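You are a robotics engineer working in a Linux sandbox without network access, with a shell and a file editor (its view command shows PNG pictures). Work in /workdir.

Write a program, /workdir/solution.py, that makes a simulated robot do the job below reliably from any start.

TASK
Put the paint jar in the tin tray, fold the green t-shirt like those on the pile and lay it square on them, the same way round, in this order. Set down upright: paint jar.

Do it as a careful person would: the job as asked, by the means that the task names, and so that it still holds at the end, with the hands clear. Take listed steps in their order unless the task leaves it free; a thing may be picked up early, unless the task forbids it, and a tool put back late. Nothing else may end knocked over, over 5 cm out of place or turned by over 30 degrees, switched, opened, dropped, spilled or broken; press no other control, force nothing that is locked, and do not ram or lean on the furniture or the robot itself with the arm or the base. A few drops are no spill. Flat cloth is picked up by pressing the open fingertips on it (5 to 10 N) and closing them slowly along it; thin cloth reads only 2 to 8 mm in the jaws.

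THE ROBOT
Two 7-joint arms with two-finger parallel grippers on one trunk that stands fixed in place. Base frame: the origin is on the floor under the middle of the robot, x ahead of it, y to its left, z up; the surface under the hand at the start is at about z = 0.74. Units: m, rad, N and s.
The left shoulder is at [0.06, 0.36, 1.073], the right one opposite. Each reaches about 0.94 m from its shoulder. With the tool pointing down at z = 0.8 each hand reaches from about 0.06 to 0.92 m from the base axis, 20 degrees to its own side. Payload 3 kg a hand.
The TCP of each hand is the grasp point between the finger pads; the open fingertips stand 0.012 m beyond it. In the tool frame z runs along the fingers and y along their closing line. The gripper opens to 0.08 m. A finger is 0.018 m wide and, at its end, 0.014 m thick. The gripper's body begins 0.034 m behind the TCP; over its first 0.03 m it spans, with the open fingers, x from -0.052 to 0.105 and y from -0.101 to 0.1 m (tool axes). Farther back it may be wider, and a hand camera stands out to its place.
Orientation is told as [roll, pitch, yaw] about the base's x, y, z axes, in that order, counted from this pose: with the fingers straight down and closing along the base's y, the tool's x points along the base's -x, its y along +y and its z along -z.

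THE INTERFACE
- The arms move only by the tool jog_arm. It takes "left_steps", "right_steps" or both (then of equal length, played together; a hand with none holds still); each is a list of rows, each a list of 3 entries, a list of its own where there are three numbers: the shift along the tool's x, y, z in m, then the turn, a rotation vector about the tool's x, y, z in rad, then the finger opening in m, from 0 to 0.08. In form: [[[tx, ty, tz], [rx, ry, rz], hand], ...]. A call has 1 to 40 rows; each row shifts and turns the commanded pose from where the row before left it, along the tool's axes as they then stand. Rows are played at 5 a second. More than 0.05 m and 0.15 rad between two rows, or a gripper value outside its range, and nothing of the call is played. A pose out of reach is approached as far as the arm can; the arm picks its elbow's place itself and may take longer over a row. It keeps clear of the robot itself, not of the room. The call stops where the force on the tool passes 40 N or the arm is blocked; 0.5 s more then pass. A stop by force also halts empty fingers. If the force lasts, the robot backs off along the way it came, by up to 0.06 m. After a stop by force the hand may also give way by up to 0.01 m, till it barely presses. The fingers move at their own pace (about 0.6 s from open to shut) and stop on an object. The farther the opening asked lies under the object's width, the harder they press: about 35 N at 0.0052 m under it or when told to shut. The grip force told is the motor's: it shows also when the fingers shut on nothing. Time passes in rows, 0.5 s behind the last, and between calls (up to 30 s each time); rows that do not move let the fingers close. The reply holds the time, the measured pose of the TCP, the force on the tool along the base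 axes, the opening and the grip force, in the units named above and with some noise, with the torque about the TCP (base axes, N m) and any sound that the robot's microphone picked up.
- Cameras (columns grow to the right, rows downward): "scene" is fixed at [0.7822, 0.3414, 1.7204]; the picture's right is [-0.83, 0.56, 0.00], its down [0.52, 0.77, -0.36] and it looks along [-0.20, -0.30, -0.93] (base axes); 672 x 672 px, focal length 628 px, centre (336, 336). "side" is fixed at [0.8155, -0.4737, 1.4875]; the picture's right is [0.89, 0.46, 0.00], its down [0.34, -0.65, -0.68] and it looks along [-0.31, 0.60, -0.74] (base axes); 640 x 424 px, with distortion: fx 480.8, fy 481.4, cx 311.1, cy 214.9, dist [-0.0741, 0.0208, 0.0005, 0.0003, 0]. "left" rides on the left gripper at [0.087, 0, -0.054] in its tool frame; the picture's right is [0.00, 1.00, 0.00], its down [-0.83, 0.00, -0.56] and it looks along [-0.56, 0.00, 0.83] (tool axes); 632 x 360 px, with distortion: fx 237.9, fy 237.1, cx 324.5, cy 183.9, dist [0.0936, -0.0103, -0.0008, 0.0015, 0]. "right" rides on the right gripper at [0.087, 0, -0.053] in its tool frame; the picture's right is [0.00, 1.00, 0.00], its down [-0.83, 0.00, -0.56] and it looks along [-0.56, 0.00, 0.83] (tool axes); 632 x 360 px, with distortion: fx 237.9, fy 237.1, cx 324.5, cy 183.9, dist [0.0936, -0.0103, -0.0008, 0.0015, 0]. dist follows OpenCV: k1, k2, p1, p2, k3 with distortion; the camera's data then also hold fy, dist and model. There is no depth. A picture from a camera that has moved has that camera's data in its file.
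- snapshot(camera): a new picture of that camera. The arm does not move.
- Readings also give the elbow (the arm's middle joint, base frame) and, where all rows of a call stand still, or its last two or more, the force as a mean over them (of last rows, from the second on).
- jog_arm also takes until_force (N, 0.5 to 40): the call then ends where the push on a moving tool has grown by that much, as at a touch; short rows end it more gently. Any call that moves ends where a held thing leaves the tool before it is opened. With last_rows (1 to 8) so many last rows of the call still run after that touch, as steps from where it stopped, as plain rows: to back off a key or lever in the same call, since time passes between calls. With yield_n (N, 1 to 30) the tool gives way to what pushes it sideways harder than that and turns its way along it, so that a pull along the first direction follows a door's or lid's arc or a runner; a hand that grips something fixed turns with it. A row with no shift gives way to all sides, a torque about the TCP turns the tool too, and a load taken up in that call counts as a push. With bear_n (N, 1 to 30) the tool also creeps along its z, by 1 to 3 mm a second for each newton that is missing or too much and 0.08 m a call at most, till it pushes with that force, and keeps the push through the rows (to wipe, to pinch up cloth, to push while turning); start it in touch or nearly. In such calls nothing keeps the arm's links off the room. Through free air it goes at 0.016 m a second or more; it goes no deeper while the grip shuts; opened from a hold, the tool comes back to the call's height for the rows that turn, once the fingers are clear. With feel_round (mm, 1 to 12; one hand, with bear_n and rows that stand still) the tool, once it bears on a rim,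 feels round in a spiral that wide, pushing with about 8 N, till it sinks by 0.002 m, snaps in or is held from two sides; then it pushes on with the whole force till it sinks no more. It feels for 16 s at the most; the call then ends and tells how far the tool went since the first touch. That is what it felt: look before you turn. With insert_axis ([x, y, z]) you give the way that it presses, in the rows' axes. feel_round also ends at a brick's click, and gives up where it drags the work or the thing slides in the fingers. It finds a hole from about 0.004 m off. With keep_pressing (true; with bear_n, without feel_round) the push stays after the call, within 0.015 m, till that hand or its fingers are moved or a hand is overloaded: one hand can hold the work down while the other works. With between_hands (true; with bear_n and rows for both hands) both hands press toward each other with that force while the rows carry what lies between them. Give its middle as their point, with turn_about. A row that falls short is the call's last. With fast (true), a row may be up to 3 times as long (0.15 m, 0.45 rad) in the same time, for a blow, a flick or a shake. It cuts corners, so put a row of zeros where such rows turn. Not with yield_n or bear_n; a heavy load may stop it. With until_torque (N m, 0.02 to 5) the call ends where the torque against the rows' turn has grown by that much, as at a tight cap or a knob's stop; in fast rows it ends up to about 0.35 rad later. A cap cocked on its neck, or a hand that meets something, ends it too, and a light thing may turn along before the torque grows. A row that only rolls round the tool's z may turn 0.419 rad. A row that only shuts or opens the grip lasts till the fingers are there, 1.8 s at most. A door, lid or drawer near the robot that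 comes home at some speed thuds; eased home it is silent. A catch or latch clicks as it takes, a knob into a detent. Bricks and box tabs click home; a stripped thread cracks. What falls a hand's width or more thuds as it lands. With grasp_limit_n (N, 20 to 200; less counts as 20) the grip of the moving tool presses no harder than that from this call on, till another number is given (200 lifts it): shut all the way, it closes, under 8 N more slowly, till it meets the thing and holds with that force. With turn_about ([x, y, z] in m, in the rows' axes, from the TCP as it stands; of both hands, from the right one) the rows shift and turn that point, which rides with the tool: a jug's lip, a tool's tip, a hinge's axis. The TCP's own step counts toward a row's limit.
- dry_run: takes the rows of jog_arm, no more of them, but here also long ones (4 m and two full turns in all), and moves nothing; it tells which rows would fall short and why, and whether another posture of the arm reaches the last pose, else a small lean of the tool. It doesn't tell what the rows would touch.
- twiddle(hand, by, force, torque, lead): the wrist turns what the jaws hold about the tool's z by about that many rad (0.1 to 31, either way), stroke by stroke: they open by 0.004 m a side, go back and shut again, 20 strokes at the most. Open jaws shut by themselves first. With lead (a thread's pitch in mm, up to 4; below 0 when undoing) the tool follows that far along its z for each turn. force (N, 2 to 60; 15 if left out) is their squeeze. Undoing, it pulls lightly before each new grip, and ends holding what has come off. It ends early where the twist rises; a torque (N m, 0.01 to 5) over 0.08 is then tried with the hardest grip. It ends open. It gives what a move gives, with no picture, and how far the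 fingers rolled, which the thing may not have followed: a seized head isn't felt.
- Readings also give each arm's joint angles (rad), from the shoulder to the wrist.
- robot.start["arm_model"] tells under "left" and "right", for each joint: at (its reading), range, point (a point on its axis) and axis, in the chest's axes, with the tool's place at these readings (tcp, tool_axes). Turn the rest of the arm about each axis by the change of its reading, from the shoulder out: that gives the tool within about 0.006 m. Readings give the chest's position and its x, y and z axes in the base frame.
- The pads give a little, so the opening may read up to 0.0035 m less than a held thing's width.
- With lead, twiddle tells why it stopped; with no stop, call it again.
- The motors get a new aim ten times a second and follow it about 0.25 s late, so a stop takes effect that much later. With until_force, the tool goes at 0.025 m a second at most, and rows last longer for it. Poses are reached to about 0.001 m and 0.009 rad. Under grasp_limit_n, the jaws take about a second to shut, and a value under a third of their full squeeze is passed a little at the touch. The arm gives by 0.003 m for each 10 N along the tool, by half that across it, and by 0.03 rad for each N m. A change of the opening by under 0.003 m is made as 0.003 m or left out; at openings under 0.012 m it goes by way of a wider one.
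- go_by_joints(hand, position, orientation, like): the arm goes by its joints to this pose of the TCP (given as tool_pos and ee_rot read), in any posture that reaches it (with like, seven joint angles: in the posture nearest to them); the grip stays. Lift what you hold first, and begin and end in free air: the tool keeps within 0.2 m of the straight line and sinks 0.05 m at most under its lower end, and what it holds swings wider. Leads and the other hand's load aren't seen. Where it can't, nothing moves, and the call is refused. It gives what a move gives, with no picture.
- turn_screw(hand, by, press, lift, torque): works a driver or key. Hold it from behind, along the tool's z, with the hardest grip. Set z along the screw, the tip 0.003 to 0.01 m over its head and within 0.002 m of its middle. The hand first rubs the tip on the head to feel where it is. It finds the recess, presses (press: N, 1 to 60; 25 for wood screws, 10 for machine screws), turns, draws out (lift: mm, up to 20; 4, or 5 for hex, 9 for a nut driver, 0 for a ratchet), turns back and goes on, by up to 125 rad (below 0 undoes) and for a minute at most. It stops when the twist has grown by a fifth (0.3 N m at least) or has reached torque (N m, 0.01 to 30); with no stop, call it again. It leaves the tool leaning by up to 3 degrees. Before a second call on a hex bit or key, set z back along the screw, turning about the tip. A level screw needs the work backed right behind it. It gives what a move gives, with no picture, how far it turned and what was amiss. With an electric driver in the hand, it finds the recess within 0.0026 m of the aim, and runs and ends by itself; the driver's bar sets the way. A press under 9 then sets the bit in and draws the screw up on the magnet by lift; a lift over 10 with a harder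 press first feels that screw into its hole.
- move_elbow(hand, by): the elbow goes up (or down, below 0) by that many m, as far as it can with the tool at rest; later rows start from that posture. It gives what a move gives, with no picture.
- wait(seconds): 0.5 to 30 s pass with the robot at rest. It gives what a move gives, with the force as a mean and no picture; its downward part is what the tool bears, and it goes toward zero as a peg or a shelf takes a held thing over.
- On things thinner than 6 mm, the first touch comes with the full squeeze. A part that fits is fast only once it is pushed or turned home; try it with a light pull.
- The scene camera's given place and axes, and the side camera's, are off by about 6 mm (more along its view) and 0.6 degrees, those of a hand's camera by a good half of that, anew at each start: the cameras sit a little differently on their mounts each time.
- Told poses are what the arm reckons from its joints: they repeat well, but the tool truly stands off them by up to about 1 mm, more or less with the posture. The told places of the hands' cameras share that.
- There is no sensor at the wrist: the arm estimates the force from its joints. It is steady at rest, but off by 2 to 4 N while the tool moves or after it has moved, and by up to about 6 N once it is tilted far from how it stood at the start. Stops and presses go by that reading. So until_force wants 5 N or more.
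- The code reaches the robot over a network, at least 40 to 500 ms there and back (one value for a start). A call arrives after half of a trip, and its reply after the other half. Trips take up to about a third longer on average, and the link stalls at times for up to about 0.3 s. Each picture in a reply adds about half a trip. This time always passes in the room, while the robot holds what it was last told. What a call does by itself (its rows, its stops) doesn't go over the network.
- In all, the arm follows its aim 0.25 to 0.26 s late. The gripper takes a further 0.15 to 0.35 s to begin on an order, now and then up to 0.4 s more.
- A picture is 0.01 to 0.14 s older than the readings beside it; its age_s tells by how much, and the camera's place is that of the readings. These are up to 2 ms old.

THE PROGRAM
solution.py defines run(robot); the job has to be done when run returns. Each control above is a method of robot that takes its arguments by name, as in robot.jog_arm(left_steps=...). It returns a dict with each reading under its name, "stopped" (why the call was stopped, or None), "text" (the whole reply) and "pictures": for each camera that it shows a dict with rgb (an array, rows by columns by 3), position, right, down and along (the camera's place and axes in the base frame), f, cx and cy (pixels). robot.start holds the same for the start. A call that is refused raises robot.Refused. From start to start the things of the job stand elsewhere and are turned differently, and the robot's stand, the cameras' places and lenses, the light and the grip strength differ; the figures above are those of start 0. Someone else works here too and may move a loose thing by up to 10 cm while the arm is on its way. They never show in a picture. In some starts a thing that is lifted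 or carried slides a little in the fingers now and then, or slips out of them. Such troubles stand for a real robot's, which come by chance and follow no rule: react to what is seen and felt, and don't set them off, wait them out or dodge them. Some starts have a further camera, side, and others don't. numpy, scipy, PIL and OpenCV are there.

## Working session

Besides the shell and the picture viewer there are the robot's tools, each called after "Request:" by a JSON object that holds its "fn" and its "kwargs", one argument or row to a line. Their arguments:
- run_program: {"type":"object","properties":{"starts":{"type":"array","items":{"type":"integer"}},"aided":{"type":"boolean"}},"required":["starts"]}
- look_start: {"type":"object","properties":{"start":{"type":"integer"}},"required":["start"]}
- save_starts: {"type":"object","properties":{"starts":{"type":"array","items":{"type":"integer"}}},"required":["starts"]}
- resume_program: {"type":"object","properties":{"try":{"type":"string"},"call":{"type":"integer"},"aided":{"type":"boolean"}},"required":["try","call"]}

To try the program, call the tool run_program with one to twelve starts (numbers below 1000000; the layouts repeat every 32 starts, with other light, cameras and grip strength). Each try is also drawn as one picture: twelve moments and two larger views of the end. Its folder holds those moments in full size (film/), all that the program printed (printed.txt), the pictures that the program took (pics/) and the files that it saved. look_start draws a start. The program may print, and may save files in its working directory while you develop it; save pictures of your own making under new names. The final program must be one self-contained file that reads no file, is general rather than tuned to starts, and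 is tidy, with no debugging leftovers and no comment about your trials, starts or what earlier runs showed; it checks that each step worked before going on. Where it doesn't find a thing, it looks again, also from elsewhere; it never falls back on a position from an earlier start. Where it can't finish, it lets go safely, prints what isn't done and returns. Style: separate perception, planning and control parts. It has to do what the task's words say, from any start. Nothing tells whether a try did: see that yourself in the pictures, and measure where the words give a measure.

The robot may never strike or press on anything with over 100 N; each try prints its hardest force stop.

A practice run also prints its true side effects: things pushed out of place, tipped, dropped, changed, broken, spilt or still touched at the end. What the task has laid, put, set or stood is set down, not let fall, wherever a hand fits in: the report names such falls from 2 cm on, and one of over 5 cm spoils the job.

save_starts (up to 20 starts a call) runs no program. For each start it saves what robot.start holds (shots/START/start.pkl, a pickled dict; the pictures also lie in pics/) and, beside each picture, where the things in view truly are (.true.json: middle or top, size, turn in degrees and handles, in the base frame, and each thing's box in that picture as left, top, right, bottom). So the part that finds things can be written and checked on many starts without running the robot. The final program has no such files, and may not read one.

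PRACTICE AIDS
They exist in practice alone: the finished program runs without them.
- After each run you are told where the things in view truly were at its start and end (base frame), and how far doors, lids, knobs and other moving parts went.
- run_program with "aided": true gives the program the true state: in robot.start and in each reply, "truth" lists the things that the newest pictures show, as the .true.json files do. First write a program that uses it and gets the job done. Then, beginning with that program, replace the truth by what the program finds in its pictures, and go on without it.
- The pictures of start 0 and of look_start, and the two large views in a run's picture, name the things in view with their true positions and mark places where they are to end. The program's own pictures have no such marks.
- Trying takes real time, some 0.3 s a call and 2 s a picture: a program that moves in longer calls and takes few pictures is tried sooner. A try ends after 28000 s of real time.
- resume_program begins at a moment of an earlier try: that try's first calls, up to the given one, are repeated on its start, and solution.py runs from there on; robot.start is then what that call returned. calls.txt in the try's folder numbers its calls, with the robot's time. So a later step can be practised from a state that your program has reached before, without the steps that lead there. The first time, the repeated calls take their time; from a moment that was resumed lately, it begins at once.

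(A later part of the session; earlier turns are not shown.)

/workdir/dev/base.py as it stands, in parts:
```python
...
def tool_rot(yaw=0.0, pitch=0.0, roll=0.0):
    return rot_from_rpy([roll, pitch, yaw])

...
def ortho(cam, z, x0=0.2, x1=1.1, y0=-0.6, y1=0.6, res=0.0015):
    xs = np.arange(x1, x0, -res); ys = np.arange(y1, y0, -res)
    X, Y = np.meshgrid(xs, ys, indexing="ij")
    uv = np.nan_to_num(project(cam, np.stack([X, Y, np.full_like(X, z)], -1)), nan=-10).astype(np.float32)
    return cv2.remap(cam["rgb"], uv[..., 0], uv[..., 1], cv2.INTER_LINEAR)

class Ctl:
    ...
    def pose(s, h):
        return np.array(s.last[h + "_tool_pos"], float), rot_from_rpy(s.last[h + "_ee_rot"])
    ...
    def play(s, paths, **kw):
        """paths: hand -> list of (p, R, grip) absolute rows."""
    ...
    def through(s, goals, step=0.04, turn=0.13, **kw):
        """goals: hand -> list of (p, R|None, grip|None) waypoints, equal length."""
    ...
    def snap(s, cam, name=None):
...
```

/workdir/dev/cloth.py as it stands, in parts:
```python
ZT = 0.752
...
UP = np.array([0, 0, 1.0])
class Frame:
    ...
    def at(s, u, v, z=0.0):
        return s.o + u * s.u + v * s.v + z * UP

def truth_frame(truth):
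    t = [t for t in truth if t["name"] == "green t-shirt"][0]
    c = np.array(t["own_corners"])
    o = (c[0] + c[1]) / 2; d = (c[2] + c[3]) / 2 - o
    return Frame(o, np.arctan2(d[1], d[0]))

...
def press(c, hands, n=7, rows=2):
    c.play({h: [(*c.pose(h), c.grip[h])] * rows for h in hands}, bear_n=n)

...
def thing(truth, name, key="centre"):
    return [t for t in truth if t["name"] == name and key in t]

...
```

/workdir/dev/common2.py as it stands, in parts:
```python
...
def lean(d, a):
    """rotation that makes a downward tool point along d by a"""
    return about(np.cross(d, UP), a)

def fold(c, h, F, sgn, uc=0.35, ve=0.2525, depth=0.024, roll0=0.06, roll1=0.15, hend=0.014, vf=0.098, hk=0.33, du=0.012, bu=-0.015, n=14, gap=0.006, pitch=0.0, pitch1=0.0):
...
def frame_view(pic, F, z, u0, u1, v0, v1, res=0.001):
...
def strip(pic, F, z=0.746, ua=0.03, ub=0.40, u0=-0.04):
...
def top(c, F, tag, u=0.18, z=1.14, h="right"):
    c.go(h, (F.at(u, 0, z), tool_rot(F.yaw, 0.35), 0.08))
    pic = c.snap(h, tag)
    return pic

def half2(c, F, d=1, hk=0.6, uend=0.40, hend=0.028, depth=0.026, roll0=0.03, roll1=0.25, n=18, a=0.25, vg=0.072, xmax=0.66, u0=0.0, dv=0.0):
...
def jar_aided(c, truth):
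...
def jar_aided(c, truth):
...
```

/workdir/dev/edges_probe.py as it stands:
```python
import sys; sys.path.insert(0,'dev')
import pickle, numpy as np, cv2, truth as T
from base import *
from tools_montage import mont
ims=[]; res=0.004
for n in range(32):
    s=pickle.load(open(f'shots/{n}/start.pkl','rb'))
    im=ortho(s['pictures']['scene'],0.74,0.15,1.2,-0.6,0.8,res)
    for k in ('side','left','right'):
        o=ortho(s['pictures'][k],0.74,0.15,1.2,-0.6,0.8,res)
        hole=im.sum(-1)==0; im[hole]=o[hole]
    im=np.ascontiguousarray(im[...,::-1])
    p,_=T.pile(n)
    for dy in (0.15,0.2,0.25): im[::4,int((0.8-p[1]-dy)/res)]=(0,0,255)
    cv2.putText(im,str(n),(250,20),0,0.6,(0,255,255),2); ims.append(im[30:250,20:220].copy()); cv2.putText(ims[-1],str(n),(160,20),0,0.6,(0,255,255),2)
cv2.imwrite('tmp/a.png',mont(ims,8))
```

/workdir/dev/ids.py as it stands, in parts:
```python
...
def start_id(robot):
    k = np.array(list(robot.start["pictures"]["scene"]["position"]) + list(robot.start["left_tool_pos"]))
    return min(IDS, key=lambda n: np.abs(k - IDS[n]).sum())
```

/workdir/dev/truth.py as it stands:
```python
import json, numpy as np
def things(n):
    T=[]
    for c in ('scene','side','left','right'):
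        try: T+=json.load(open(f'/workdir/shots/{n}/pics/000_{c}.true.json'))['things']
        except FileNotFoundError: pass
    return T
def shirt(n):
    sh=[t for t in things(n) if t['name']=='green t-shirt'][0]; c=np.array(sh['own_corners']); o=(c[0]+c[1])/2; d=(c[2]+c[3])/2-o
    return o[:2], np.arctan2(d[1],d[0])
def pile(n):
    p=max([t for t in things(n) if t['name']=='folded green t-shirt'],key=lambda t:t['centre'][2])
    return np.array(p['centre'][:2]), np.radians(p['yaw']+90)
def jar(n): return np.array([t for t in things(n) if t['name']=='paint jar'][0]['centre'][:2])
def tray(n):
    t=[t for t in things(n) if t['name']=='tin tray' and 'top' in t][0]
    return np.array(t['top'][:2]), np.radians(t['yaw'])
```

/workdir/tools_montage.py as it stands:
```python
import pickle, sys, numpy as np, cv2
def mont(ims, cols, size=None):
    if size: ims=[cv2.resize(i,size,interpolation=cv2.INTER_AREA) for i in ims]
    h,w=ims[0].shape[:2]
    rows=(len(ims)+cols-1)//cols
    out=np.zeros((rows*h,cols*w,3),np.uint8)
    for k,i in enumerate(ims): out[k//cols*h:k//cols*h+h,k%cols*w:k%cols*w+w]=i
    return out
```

View /workdir/tmp/a.png

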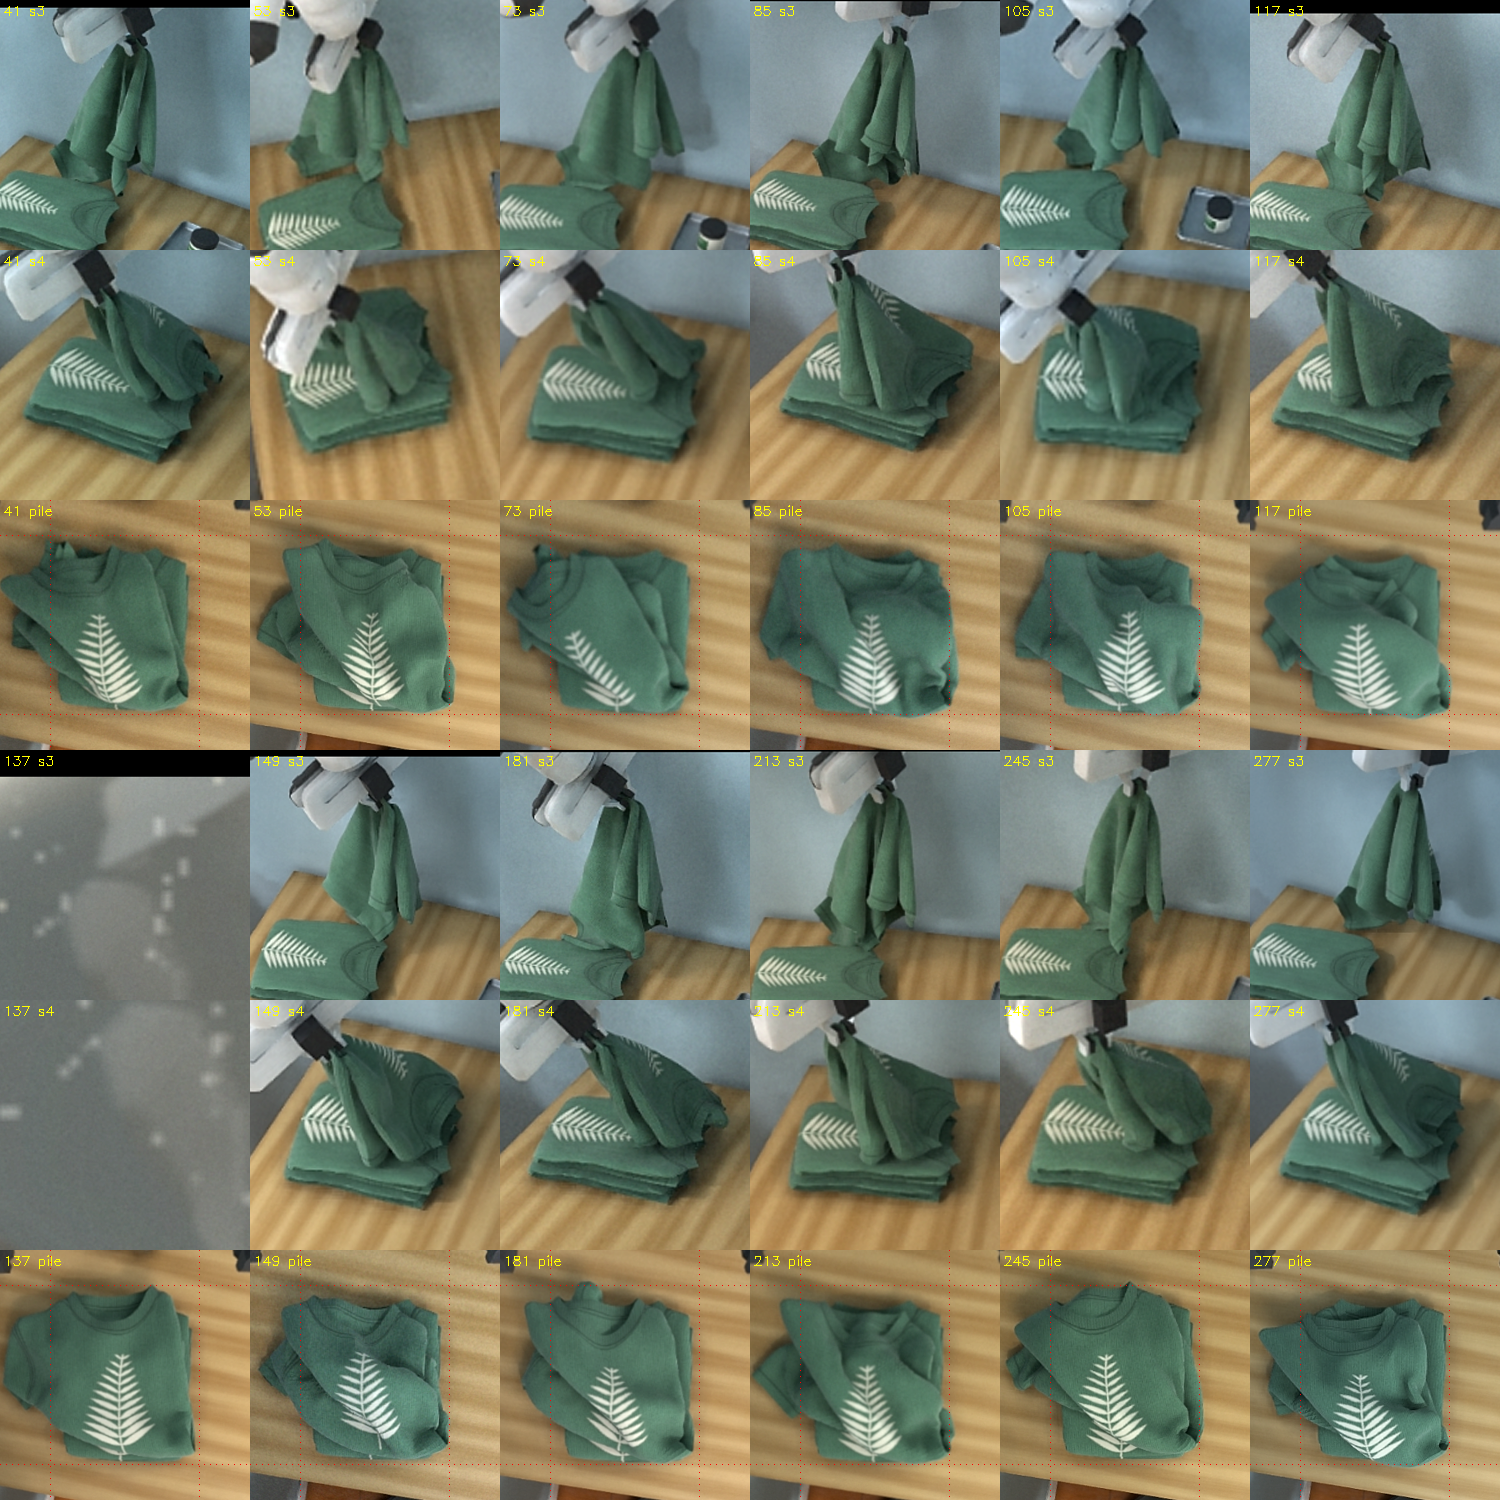

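```bash
cd /workdir && python3 - <<'EOF' > dev/laydata.py
import sys; sys.path.insert(0,'dev')
import truth, numpy as np
print("PILES =", {n:[round(float(x),3) for x in (*truth.pile(n)[0], truth.pile(n)[1])] for n in range(32)})
print("SHIRTS =", {n:[round(float(x),3) for x in (*truth.shirt(n)[0], truth.shirt(n)[1])] for n in range(32)})
EOF
cat > dev/e15.py <<'EOF'

def path2(G, P, cam=0, b=0.0, e=0.35, aL=0.6, aR=1.0, a2=0.5, vs=0.08, un=0.02, uf=0.19, a0=0.12, eR=0.35):
    out = {}
    for h, u, tilt, yaw, a1 in (("right", un, e, 0.0, aR), ("left", uf, -b, -np.pi * cam, aL)):
        rot = lambda F, a, t=tilt: lean(F.v, a) @ lean(F.u, t) @ tool_rot(F.yaw + yaw)
        pre = (G.at(u + (0.06 if h == "left" else -0.04), 0.08, 0.9), lean(G.v, -a0) @ lean(G.u, tilt) @ tool_rot(G.yaw + yaw / 2))
        out[h] = [pre, (G.at(u, 0.08, 0.86), rot(G, -a0)), (G.at(u, 0.08, 0.76), rot(G, -a0)), (G.at(u, 0.08, 0.96), rot(G, 0.2)),
                  (P.at(u - 0.1145, -0.1, 0.99), rot(P, a1, eR if h == "right" else tilt)), (P.at(u - 0.1145, vs, 0.97), rot(P, a1, eR if h == "right" else tilt)),
                  (P.at(u - 0.1145, -0.02, 0.92), rot(P, (a1 + a2) / 2)), (P.at(u - 0.1145, -0.065, 0.815), rot(P, a2))]
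    return out

def dry(c, paths):
    rows = {}
    for h, path in paths.items():
        p, R = c.pose(h); out = []
        for q, Q in path:
            out.append([(R.T @ (q - p)).tolist(), Rot.from_matrix(R.T @ Q).as_rotvec().tolist(), 0.02])
            p, R = q, Q
        rows[h + "_steps"] = out
    return c.r.dry_run(**rows)

def run(robot):
    c = Ctl(robot)
    c.through({"left": [([0.6, 0.2, 1.0], tool_rot(0))], "right": [([0.45, -0.25, 1.0], tool_rot(0))]})
    for n in (9, 21, 1):
        s = SHIRTS[n]; F = Frame(s, s[2]); D = max(0, F.at(0.4, 0)[0] - 0.66)
        G = Frame(F.at(0.22 - D, 0), s[2]); P = Frame(PILES[n], PILES[n][2])
        for v in (dict(), dict(cam=1), dict(cam=1, b=0.2), dict(b=0.3)):
            t = time.time(); r = dry(c, path2(G, P, **v))
            print(n, v, round(time.time() - t, 1), r["text"])
    print({k: v for k, v in r.items() if k != "text"})
EOF
cat dev/base.py dev/cloth.py dev/laydata.py dev/common2.py dev/e15.py > solution.py && python3 -c "import solution"
```

```text
(no output)
```

Request:
{"fn": "run_program", "kwargs": {
  "starts": [9]
}}

```text
start 9: the program ran to its end; ended at 7 s after 13 calls; force stops 0; side effects: none; picture: runs/018_start9/film.png
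truly, at the start (base frame, m): paint jar middle [0.743, 0.203, 0.764], turned -86.0 degrees; tin tray top [0.742, 0.406, 0.744], turned -95.0 degrees; green t-shirt middle [0.558, -0.112, 0.742], its own corners (two of the hem, then the upper outer ends) [[0.351, -0.308, 0.742], [0.307, 0.022, 0.742], [0.639, 0.153, 0.743], [0.705, -0.347, 0.743]], the middle of its top edge [0.759, -0.085, 0.742], 100% lying open; folded green t-shirt middle [0.484, 0.356, 0.771], turned -79.0 degrees; folded green t-shirt middle [0.486, 0.354, 0.75], turned -82.0 degrees; tin tray middle [0.742, 0.406, 0.75], turned -95.0 degrees
truly, at the end (base frame, m): paint jar middle [0.743, 0.203, 0.764], turned -86.0 degrees; tin tray top [0.742, 0.406, 0.744], turned -95.0 degrees; green t-shirt middle [0.558, -0.112, 0.742], its own corners (two of the hem, then the upper outer ends) [[0.351, -0.308, 0.742], [0.307, 0.022, 0.742], [0.639, 0.153, 0.743], [0.705, -0.347, 0.743]], the middle of its top edge [0.759, -0.085, 0.742], 100% lying open; folded green t-shirt middle [0.484, 0.356, 0.771], turned -79.0 degrees; folded green t-shirt middle [0.486, 0.354, 0.75], turned -82.0 degrees; tin tray middle [0.742, 0.406, 0.75], turned -95.0 degrees
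9 {} 1.5 every row is in reach
9 {'cam': 1} 1.4 every row is in reach
9 {'cam': 1, 'b': 0.2} 1.3 every row is in reach
9 {'b': 0.3} 1.5 every row is in reach
21 {} 3.5 left hand would fall short: row 5 (row 5: the arm would meet the other arm; short by 0.056 m and 0.07 rad; another posture of the arm reaches the last pose)
21 {'cam': 1} 4.7 left hand would fall short: row 5 (row 5: the arm would meet the other arm; short by 0.056 m and 0.07 rad; another posture of the arm reaches the last pose)
21 {'cam': 1, 'b': 0.2} 4.8 left hand would fall short: row 1, 2, 4, 6 (row 1: the arm is stretched; short by 0.011 m and 0.052 rad; another posture of the arm reaches the last pose)
21 {'b': 0.3} 3.8 left hand would fall short: row 1, 4, 5 (row 1: the arm is stretched; short by 0.034 m and 0.035 rad; another posture of the arm reaches the last pose)
1 {} 2.2 every row is in reach
1 {'cam': 1} 1.0 every row is in reach
1 {'cam': 1, 'b': 0.2} 2.3 left hand would fall short: row 4 (row 4: the arm is stretched; short by 0.033 m and 0.052 rad; another posture of the arm reaches the last pose)
1 {'b': 0.3} 2.2 left hand would fall short: row 1, 4, 5 (row 1: the arm is stretched; short by 0.023 m and 0.017 rad; another posture of the arm reaches the last pose)
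{'stopped': None, 'left hand would fall short': 'row 1, 4, 5 (row 1: the arm is stretched; short by 0.023 m and 0.017 rad; another posture of the arm reaches the last pose)', 'pictures': {}}
```

```bash
cd /workdir && python3 dev/edges_probe.py && python3 -c "
import pickle
s=pickle.load(open('shots/0/start.pkl','rb')); import pprint; pprint.pprint(s['arm_model'],width=200,compact=True)"
```

```text
{'left': {'at': [0.05899, -0.01257, 0.02723, 2.19336, 0.00017, 0.96133, 0.08727],
          'axis': [[0.0, 0.0, -1.0], [0.059, 0.9983, 0.0], [0.0125, -0.0007, -0.9999], [0.0862, 0.9963, 0.0003], [-0.8166, 0.0704, 0.5729], [0.086, 0.9963, 0.0001], [0.0005, -0.0002, 1.0]],
          'point': [[0.06, 0.36, 0.0], [0.06, 0.36, 0.0], [0.056, 0.3602, 0.316], [0.1382, 0.3531, 0.317], [0.4989, 0.322, 0.1646], [0.4989, 0.322, 0.1646], [0.5865, 0.3144, 0.0576]],
          'range': [[-2.86234, 2.86234], [-1.72788, 1.72788], [-2.86234, 2.86234], [0.10472, 3.03687], [-2.86234, 2.86234], [-0.57596, 3.12414], [-3.64774, 2.07694]],
          'slides': [False, False, False, False, False, False, False],
          'tcp': [0.5865, 0.3144, -0.0424],
          'tool_axes': [[-1.0, -0.0012, 0.0005], [-0.0012, 1.0, 0.0002], [-0.0005, 0.0002, -1.0]]},
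 'right': {'at': [0.25674, 0.29182, 0.07138, 1.67464, -0.02339, 1.1753, 0.33545],
           'axis': [[0.0, 0.0, 1.0], [-0.254, 0.9672, 0.0], [0.2783, 0.0731, 0.9577], [-0.3193, 0.9474, 0.0205], [0.8721, 0.3023, -0.3848], [-0.3279, 0.9447, -0.0011], [0.0009, -0.0009, -1.0]],
           'point': [[0.06, -0.36, 0.0], [0.06, -0.36, 0.0], [0.1479, -0.3369, 0.3026], [0.2227, -0.3112, 0.279], [0.5882, -0.1865, 0.2073], [0.5882, -0.1865, 0.2073], [0.6714, -0.1577, 0.1004]],
           'range': [[-2.86234, 2.86234], [-1.72788, 1.72788], [-2.86234, 2.86234], [0.10472, 3.03687], [-2.86234, 2.86234], [-0.57596, 3.12414], [-3.64774, 2.07694]],
           'slides': [False, False, False, False, False, False, False],
           'tcp': [0.6715, -0.1578, 0.0004],
           'tool_axes': [[-1.0, 0.0013, -0.0009], [0.0013, 1.0, -0.0009], [0.0009, -0.0009, -1.0]]}}
```

View /workdir/tmp/a.png

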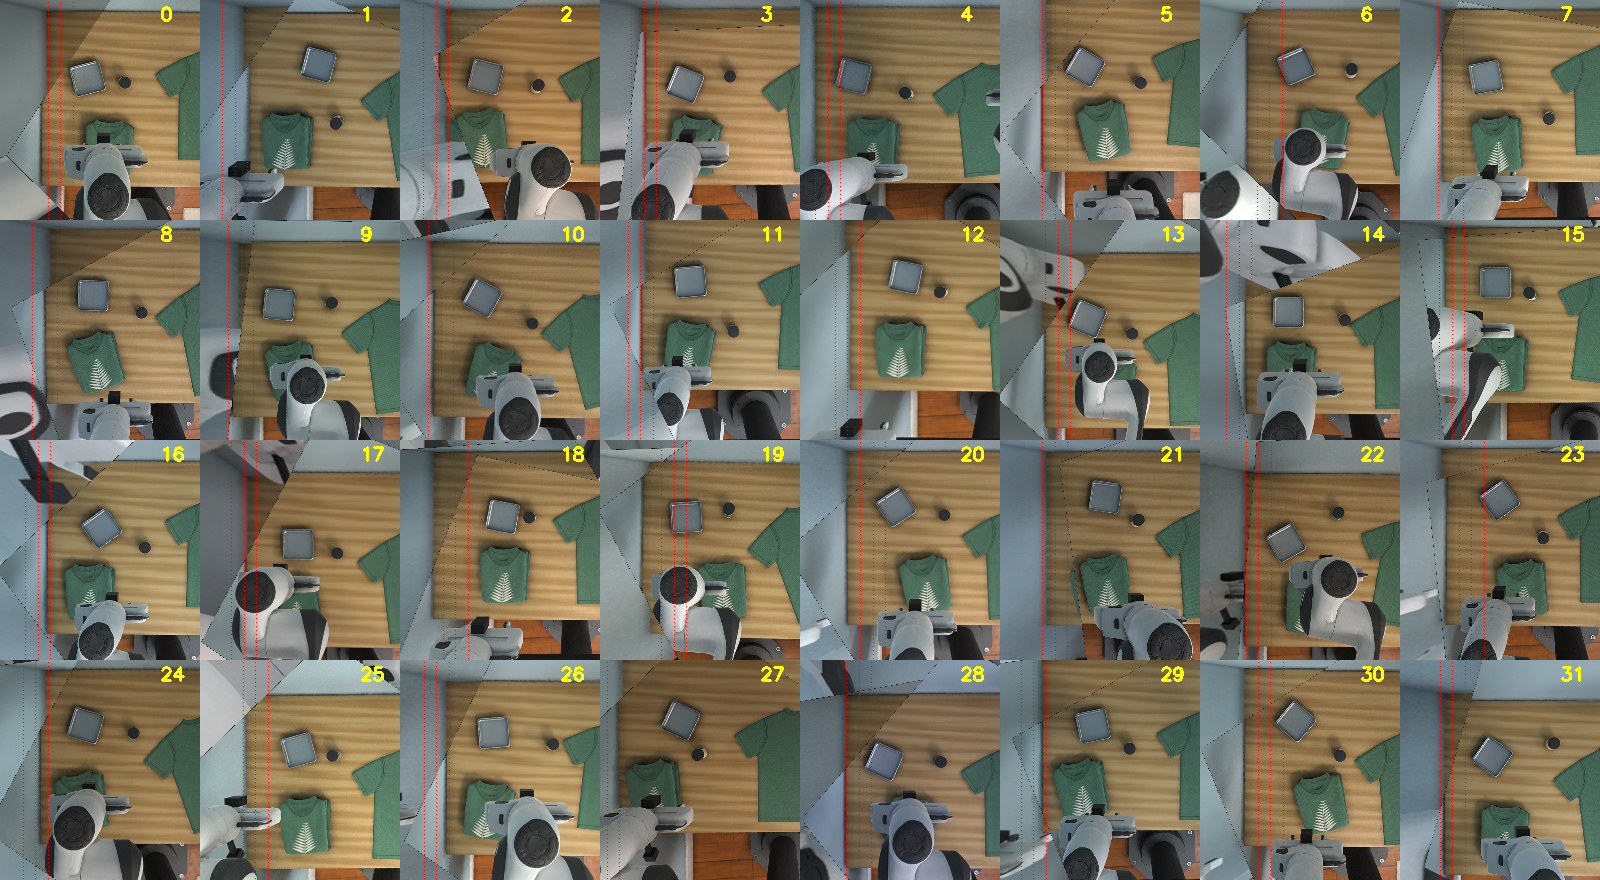

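```bash
cd /workdir && cat > dev/wall_probe.py <<'EOF'
import sys; sys.path.insert(0,'dev')
import pickle, numpy as np, cv2, truth as T
from base import *
res=0.004; out={}
for n in range(32):
    s=pickle.load(open(f'shots/{n}/start.pkl','rb')); p,_=T.pile(n); r=[]
    for k in ('scene','side','left','right'):
        if k not in s['pictures']: continue
        im=ortho(s['pictures'][k],0.74,p[0]-0.1,p[0]+0.4,0.3,0.8,res).astype(float)+3
        wood=((im[...,0]-im[...,2])/(im[...,0]+im[...,2])>0.13)
        seen=im.sum(-1)>12
        ys=np.arange(0.8,0.3,-res)
        f=wood.sum(0); ok=np.where(f>15)[0]
        r.append((k,round(float(ys[ok[0]]),3) if len(ok) else None))
    e=np.median([v for k,v in r if v and v>p[1]+0.12]); out[n]=round(float(e),3)
    print(n,r,'edge-pile %.3f'%(e-p[1]))
open('dev/laydata.py','a').write('EDGES = %r\n'%out)
EOF
python3 dev/wall_probe.py
```

```text
0 [('scene', 0.556), ('side', 0.536), ('left', 0.544), ('right', 0.328)] edge-pile 0.266
1 [('scene', 0.52), ('side', 0.54), ('left', 0.536), ('right', None)] edge-pile 0.157
2 [('scene', 0.56), ('side', 0.536), ('left', 0.54), ('right', 0.32)] edge-pile 0.164
3 [('scene', 0.536), ('side', 0.556), ('left', 0.54), ('right', None)] edge-pile 0.196
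4 [('scene', 0.656), ('side', 0.652), ('left', 0.64), ('right', 0.348)] edge-pile 0.244
5 [('scene', 0.548), ('side', 0.532), ('left', 0.536), ('right', 0.348)] edge-pile 0.236
6 [('scene', 0.532), ('side', 0.556), ('left', 0.548), ('right', 0.324)] edge-pile 0.306
7 [('scene', 0.552), ('side', 0.54), ('left', 0.528), ('right', 0.34)] edge-pile 0.224
8 [('scene', 0.536), ('side', 0.516), ('left', 0.548), ('right', 0.336)] edge-pile 0.196
9 [('scene', 0.58), ('side', 0.56), ('left', 0.588), ('right', 0.316)] edge-pile 0.224
10 [('scene', 0.584), ('side', 0.592), ('left', 0.592), ('right', 0.364)] edge-pile 0.236
11 [('scene', 0.552), ('side', 0.536), ('left', 0.54), ('right', 0.308)] edge-pile 0.182
12 [('scene', 0.516), ('side', 0.54), ('left', 0.532), ('right', None)] edge-pile 0.203
13 [('scene', 0.536), ('side', 0.552), ('left', 0.536), ('right', 0.352)] edge-pile 0.249
14 [('scene', 0.536), ('side', 0.536), ('left', 0.54), ('right', 0.308)] edge-pile 0.173
15 [('scene', 0.54), ('side', 0.54), ('left', 0.548), ('right', None)] edge-pile 0.229
16 [('scene', 0.532), ('side', 0.52), ('left', 0.536), ('right', 0.364)] edge-pile 0.165
17 [('scene', 0.532), ('side', 0.532), ('left', 0.54), ('right', 0.32)] edge-pile 0.189
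18 [('scene', 0.588), ('side', 0.588), ('left', 0.592), ('right', 0.328)] edge-pile 0.290
19 [('scene', 0.552), ('side', 0.52), ('left', 0.544), ('right', None)] edge-pile 0.320
20 [('scene', 0.532), ('side', 0.532), ('left', 0.536), ('right', 0.312)] edge-pile 0.304
21 [('scene', 0.464), ('side', 0.532), ('left', 0.544), ('right', 0.4)] edge-pile 0.233
22 [('scene', 0.544), ('side', 0.544), ('left', 0.544), ('right', None)] edge-pile 0.258
23 [('scene', 0.536), ('side', 0.552), ('left', 0.54), ('right', 0.452)] edge-pile 0.304
24 [('scene', 0.556), ('side', 0.54), ('left', 0.544), ('right', 0.304)] edge-pile 0.166
25 [('scene', 0.536), ('side', 0.56), ('left', 0.54), ('right', None)] edge-pile 0.242
26 [('scene', 0.536), ('side', 0.536), ('left', 0.548), ('right', 0.328)] edge-pile 0.162
27 [('scene', 0.648), ('side', 0.628), ('left', 0.644), ('right', 0.624)] edge-pile 0.144
28 [('scene', 0.536), ('side', 0.536), ('left', 0.54), ('right', 0.308)] edge-pile 0.253
29 [('scene', 0.548), ('side', 0.548), ('left', 0.54), ('right', 0.452)] edge-pile 0.163
30 [('scene', 0.544), ('side', 0.548), ('left', 0.54), ('right', 0.316)] edge-pile 0.306
31 [('scene', 0.54), ('side', 0.54), ('left', 0.536), ('right', 0.304)] edge-pile 0.231
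```

```bash
cd /workdir && cat >> dev/common2.py <<'EOF'

SHOULDER = {"left": np.array([0.06, 0.36, 1.073]), "right": np.array([0.06, -0.36, 1.073])}
BODY = np.array([[x, y, z] for z in (-0.034, -0.07) for x, y in ((0.035, 0.101), (0.035, -0.101), (-0.035, 0.101), (-0.035, -0.101), (0.105, 0.03), (0.105, -0.03))])
def stretch(h, p, R):
    a = p - 0.207 * R[:, 2] - SHOULDER[h]; ax = a @ R[:, 2]
    return np.hypot(np.sqrt(max(a @ a - ax * ax, 0)) - 0.088, ax)

def dry(c, paths):
    rows = {}
    for h, path in paths.items():
        p, R = c.pose(h); out = []
        for q, Q, *_ in path:
            out.append([(R.T @ (q - p)).tolist(), Rot.from_matrix(R.T @ Q).as_rotvec().tolist(), 0.02])
            p, R = q, Q
        rows[h + "_steps"] = out
    return c.r.dry_run(**rows)["text"]

def page2(c, G, P, length, ev, wall, depth=0.04, gap=0.008, a0=0.12, e=0.35, a2=(0.3, 0.5), W=0.19, zend=0.812, over=0.012, wrel=0.035, n=14, hk=0.8, un=0.024, ufar=0.04, du=0.0, force=7):
    w = depth + gap; H = ("left", "right")
    U = {"left": length - ufar, "right": un}; E = {"left": 0.0, "right": e}; A2 = dict(zip(H, a2))
    rot = lambda h, F, a: lean(F.v, a) @ lean(F.u, E[h]) @ tool_rot(F.yaw)
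    p = {h: G.at(U[h] - 0.012 * np.sin(E[h]), ev(U[h]) - depth + w / 2, ZT + 0.02) for h in H}
    c.through({"left": [(p["left"] + 0.13 * UP + 0.08 * G.v, rot("left", G, -a0), w), (p["left"] + 0.04 * UP,), (p["left"],)],
               "right": [(p["right"] + 0.13 * UP - 0.04 * G.u - 0.08 * G.v, rot("right", G, -a0), w), (p["right"] + 0.04 * UP,), (p["right"],)]})
    press(c, H, n=force, rows=7)
    c.play({h: [(c.pose(h)[0] - G.v * (w / 2 - 0.004) * t, c.pose(h)[1], 0.0) for t in (0.1, 0.6, 1.0, 1.0)] for h in H}, bear_n=force)
    w0 = [c.last[h + "_width"] for h in H]
    p0 = {h: c.pose(h)[0] for h in H}
    r = W - depth + 0.02
    Up = {h: U[h] - 0.012 * np.sin(E[h]) - 0.1145 + du for h in H}
    stop = {h: P.at(Up[h], -W / 2 + depth - 0.012 * np.sin(A2[h]) - 0.008, zend) for h in H}
    vtop = lambda a: -W / 2 + depth - 0.016 + r + over - 0.03 * np.sin(a)
    ztop = 0.782 + r
    A1 = {}
    for a in np.arange(0.2, 1.31, 0.05):
        A1["left"] = a
        if (P.at(Up["left"], vtop(a)) + BODY @ rot("left", P, a).T)[:, 1].max() < wall: break
    for a in np.arange(0.6, 1.31, 0.05):
        A1["right"] = a
        if stretch("right", P.at(Up["right"], vtop(a), ztop), rot("right", P, a)) < 0.70: break
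    tip = {h: P.at(Up[h], vtop(A1[h]), ztop) for h in H}
    mid = {"left": 0.0, "right": 0.5}
    goals = {h: [(p0[h] + UP * 0.04,), (p0[h] + UP * 0.11 - G.v * 0.01, rot(h, G, 0.0)), (p0[h] + UP * (r + 0.06), rot(h, G, mid[h] / 2)),
                 (tip[h] - P.v * 0.16 + UP * 0.04, rot(h, P, mid[h])), (tip[h] + UP * 0.035, rot(h, P, A1[h]))] for h in H}
    rows = {h: [] for h in H}
    for k in range(n + 1):
        a = np.pi / 2 * k / n; s = hk * np.sin(a) + (1 - hk) * k / n; d = hk * (1 - np.cos(a)) + (1 - hk) * k / n
        for h in H:
            rows[h].append((tip[h] + (stop[h] - tip[h]) * [s, s, d], rot(h, P, A1[h] + (A2[h] - A1[h]) * s), 0.0))
    print("leans", {h: round(a, 2) for h, a in A1.items()}, dry(c, {h: goals[h][1:] + rows[h][::3] + rows[h][-1:] for h in H}))
    c.through(goals, step=0.03, turn=0.1)
    c.snap("side", "s3") if "side" in c.r.start["pictures"] else c.snap("scene", "s3")
    c.through({h: [rows[h][0]] for h in H}); c.play({h: rows[h][1:] for h in H})
    c.snap("side", "s5") if "side" in c.r.start["pictures"] else c.snap("scene", "s5")
    w1 = [c.last[h + "_width"] for h in H]
    out = {}
    for h in H:
        p1, Rb = c.pose(h); back = -Rb[:, 2] * 0.5 - P.v * 0.6
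        out[h] = [(p1 + back * t, Rb, wrel) for t in (0.0, 0.002, 0.008, 0.02, 0.04, 0.06, 0.09)]
    c.play(out)
    c.through({"left": [(c.pose("left")[0] + UP * 0.08,)], "right": [(c.pose("right")[0] + [0, -0.3, 0.1], tool_rot(0))]})
    return w0, w1
EOF
cat > dev/e16.py <<'EOF'

def run(robot):
    c = Ctl(robot); truth = robot.start["truth"]
    F = truth_frame(truth); v = {}
    t = max(thing(truth, "folded green t-shirt"), key=lambda t: t["centre"][2])
    P = Frame(t["centre"], np.radians(t["yaw"] + 90))
    jar_aided(c, truth)
    ws = [fold(c, "right", F, sgn, du=0.016, vf=0.098) for sgn in (-1, 1)]
    G, wh0, wt0, ln = strip(top(c, F, "strip"), F)
    G, wsh = half2(c, G, uend=0.395, vg=min(0.072, wh0 / 2 - 0.02), a=0.3)
    pic = top(c, G, "packet", u=0.27, z=1.08)
    H, wh, wt, ln = strip(pic, G, z=0.75, ua=0.26, ub=0.40, u0=0.1)
    def ev(u):
        m, us, vs = frame_view(pic, H, 0.748, u - 0.01, u + 0.01, -0.2, 0.2)
        return vs[m.any(0)].max()
    pickle.dump((G.o, G.yaw, P.o, P.yaw), open("frame.pkl", "wb"))
    print(v, "strip %.3f %.3f packet w %.3f %.3f len %.3f" % (wh0, wt0, wh, wt, ln))
    print(page2(c, H, P, ln, ev, EDGES[start_id(robot) % 32], **v))
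    top(c, P, "pile", u=0.0, z=1.05, h="left")
EOF
cat dev/base.py dev/cloth.py dev/ids.py dev/laydata.py dev/common2.py dev/e16.py > solution.py && python3 -c "import solution"
```

```text
(no output)
```

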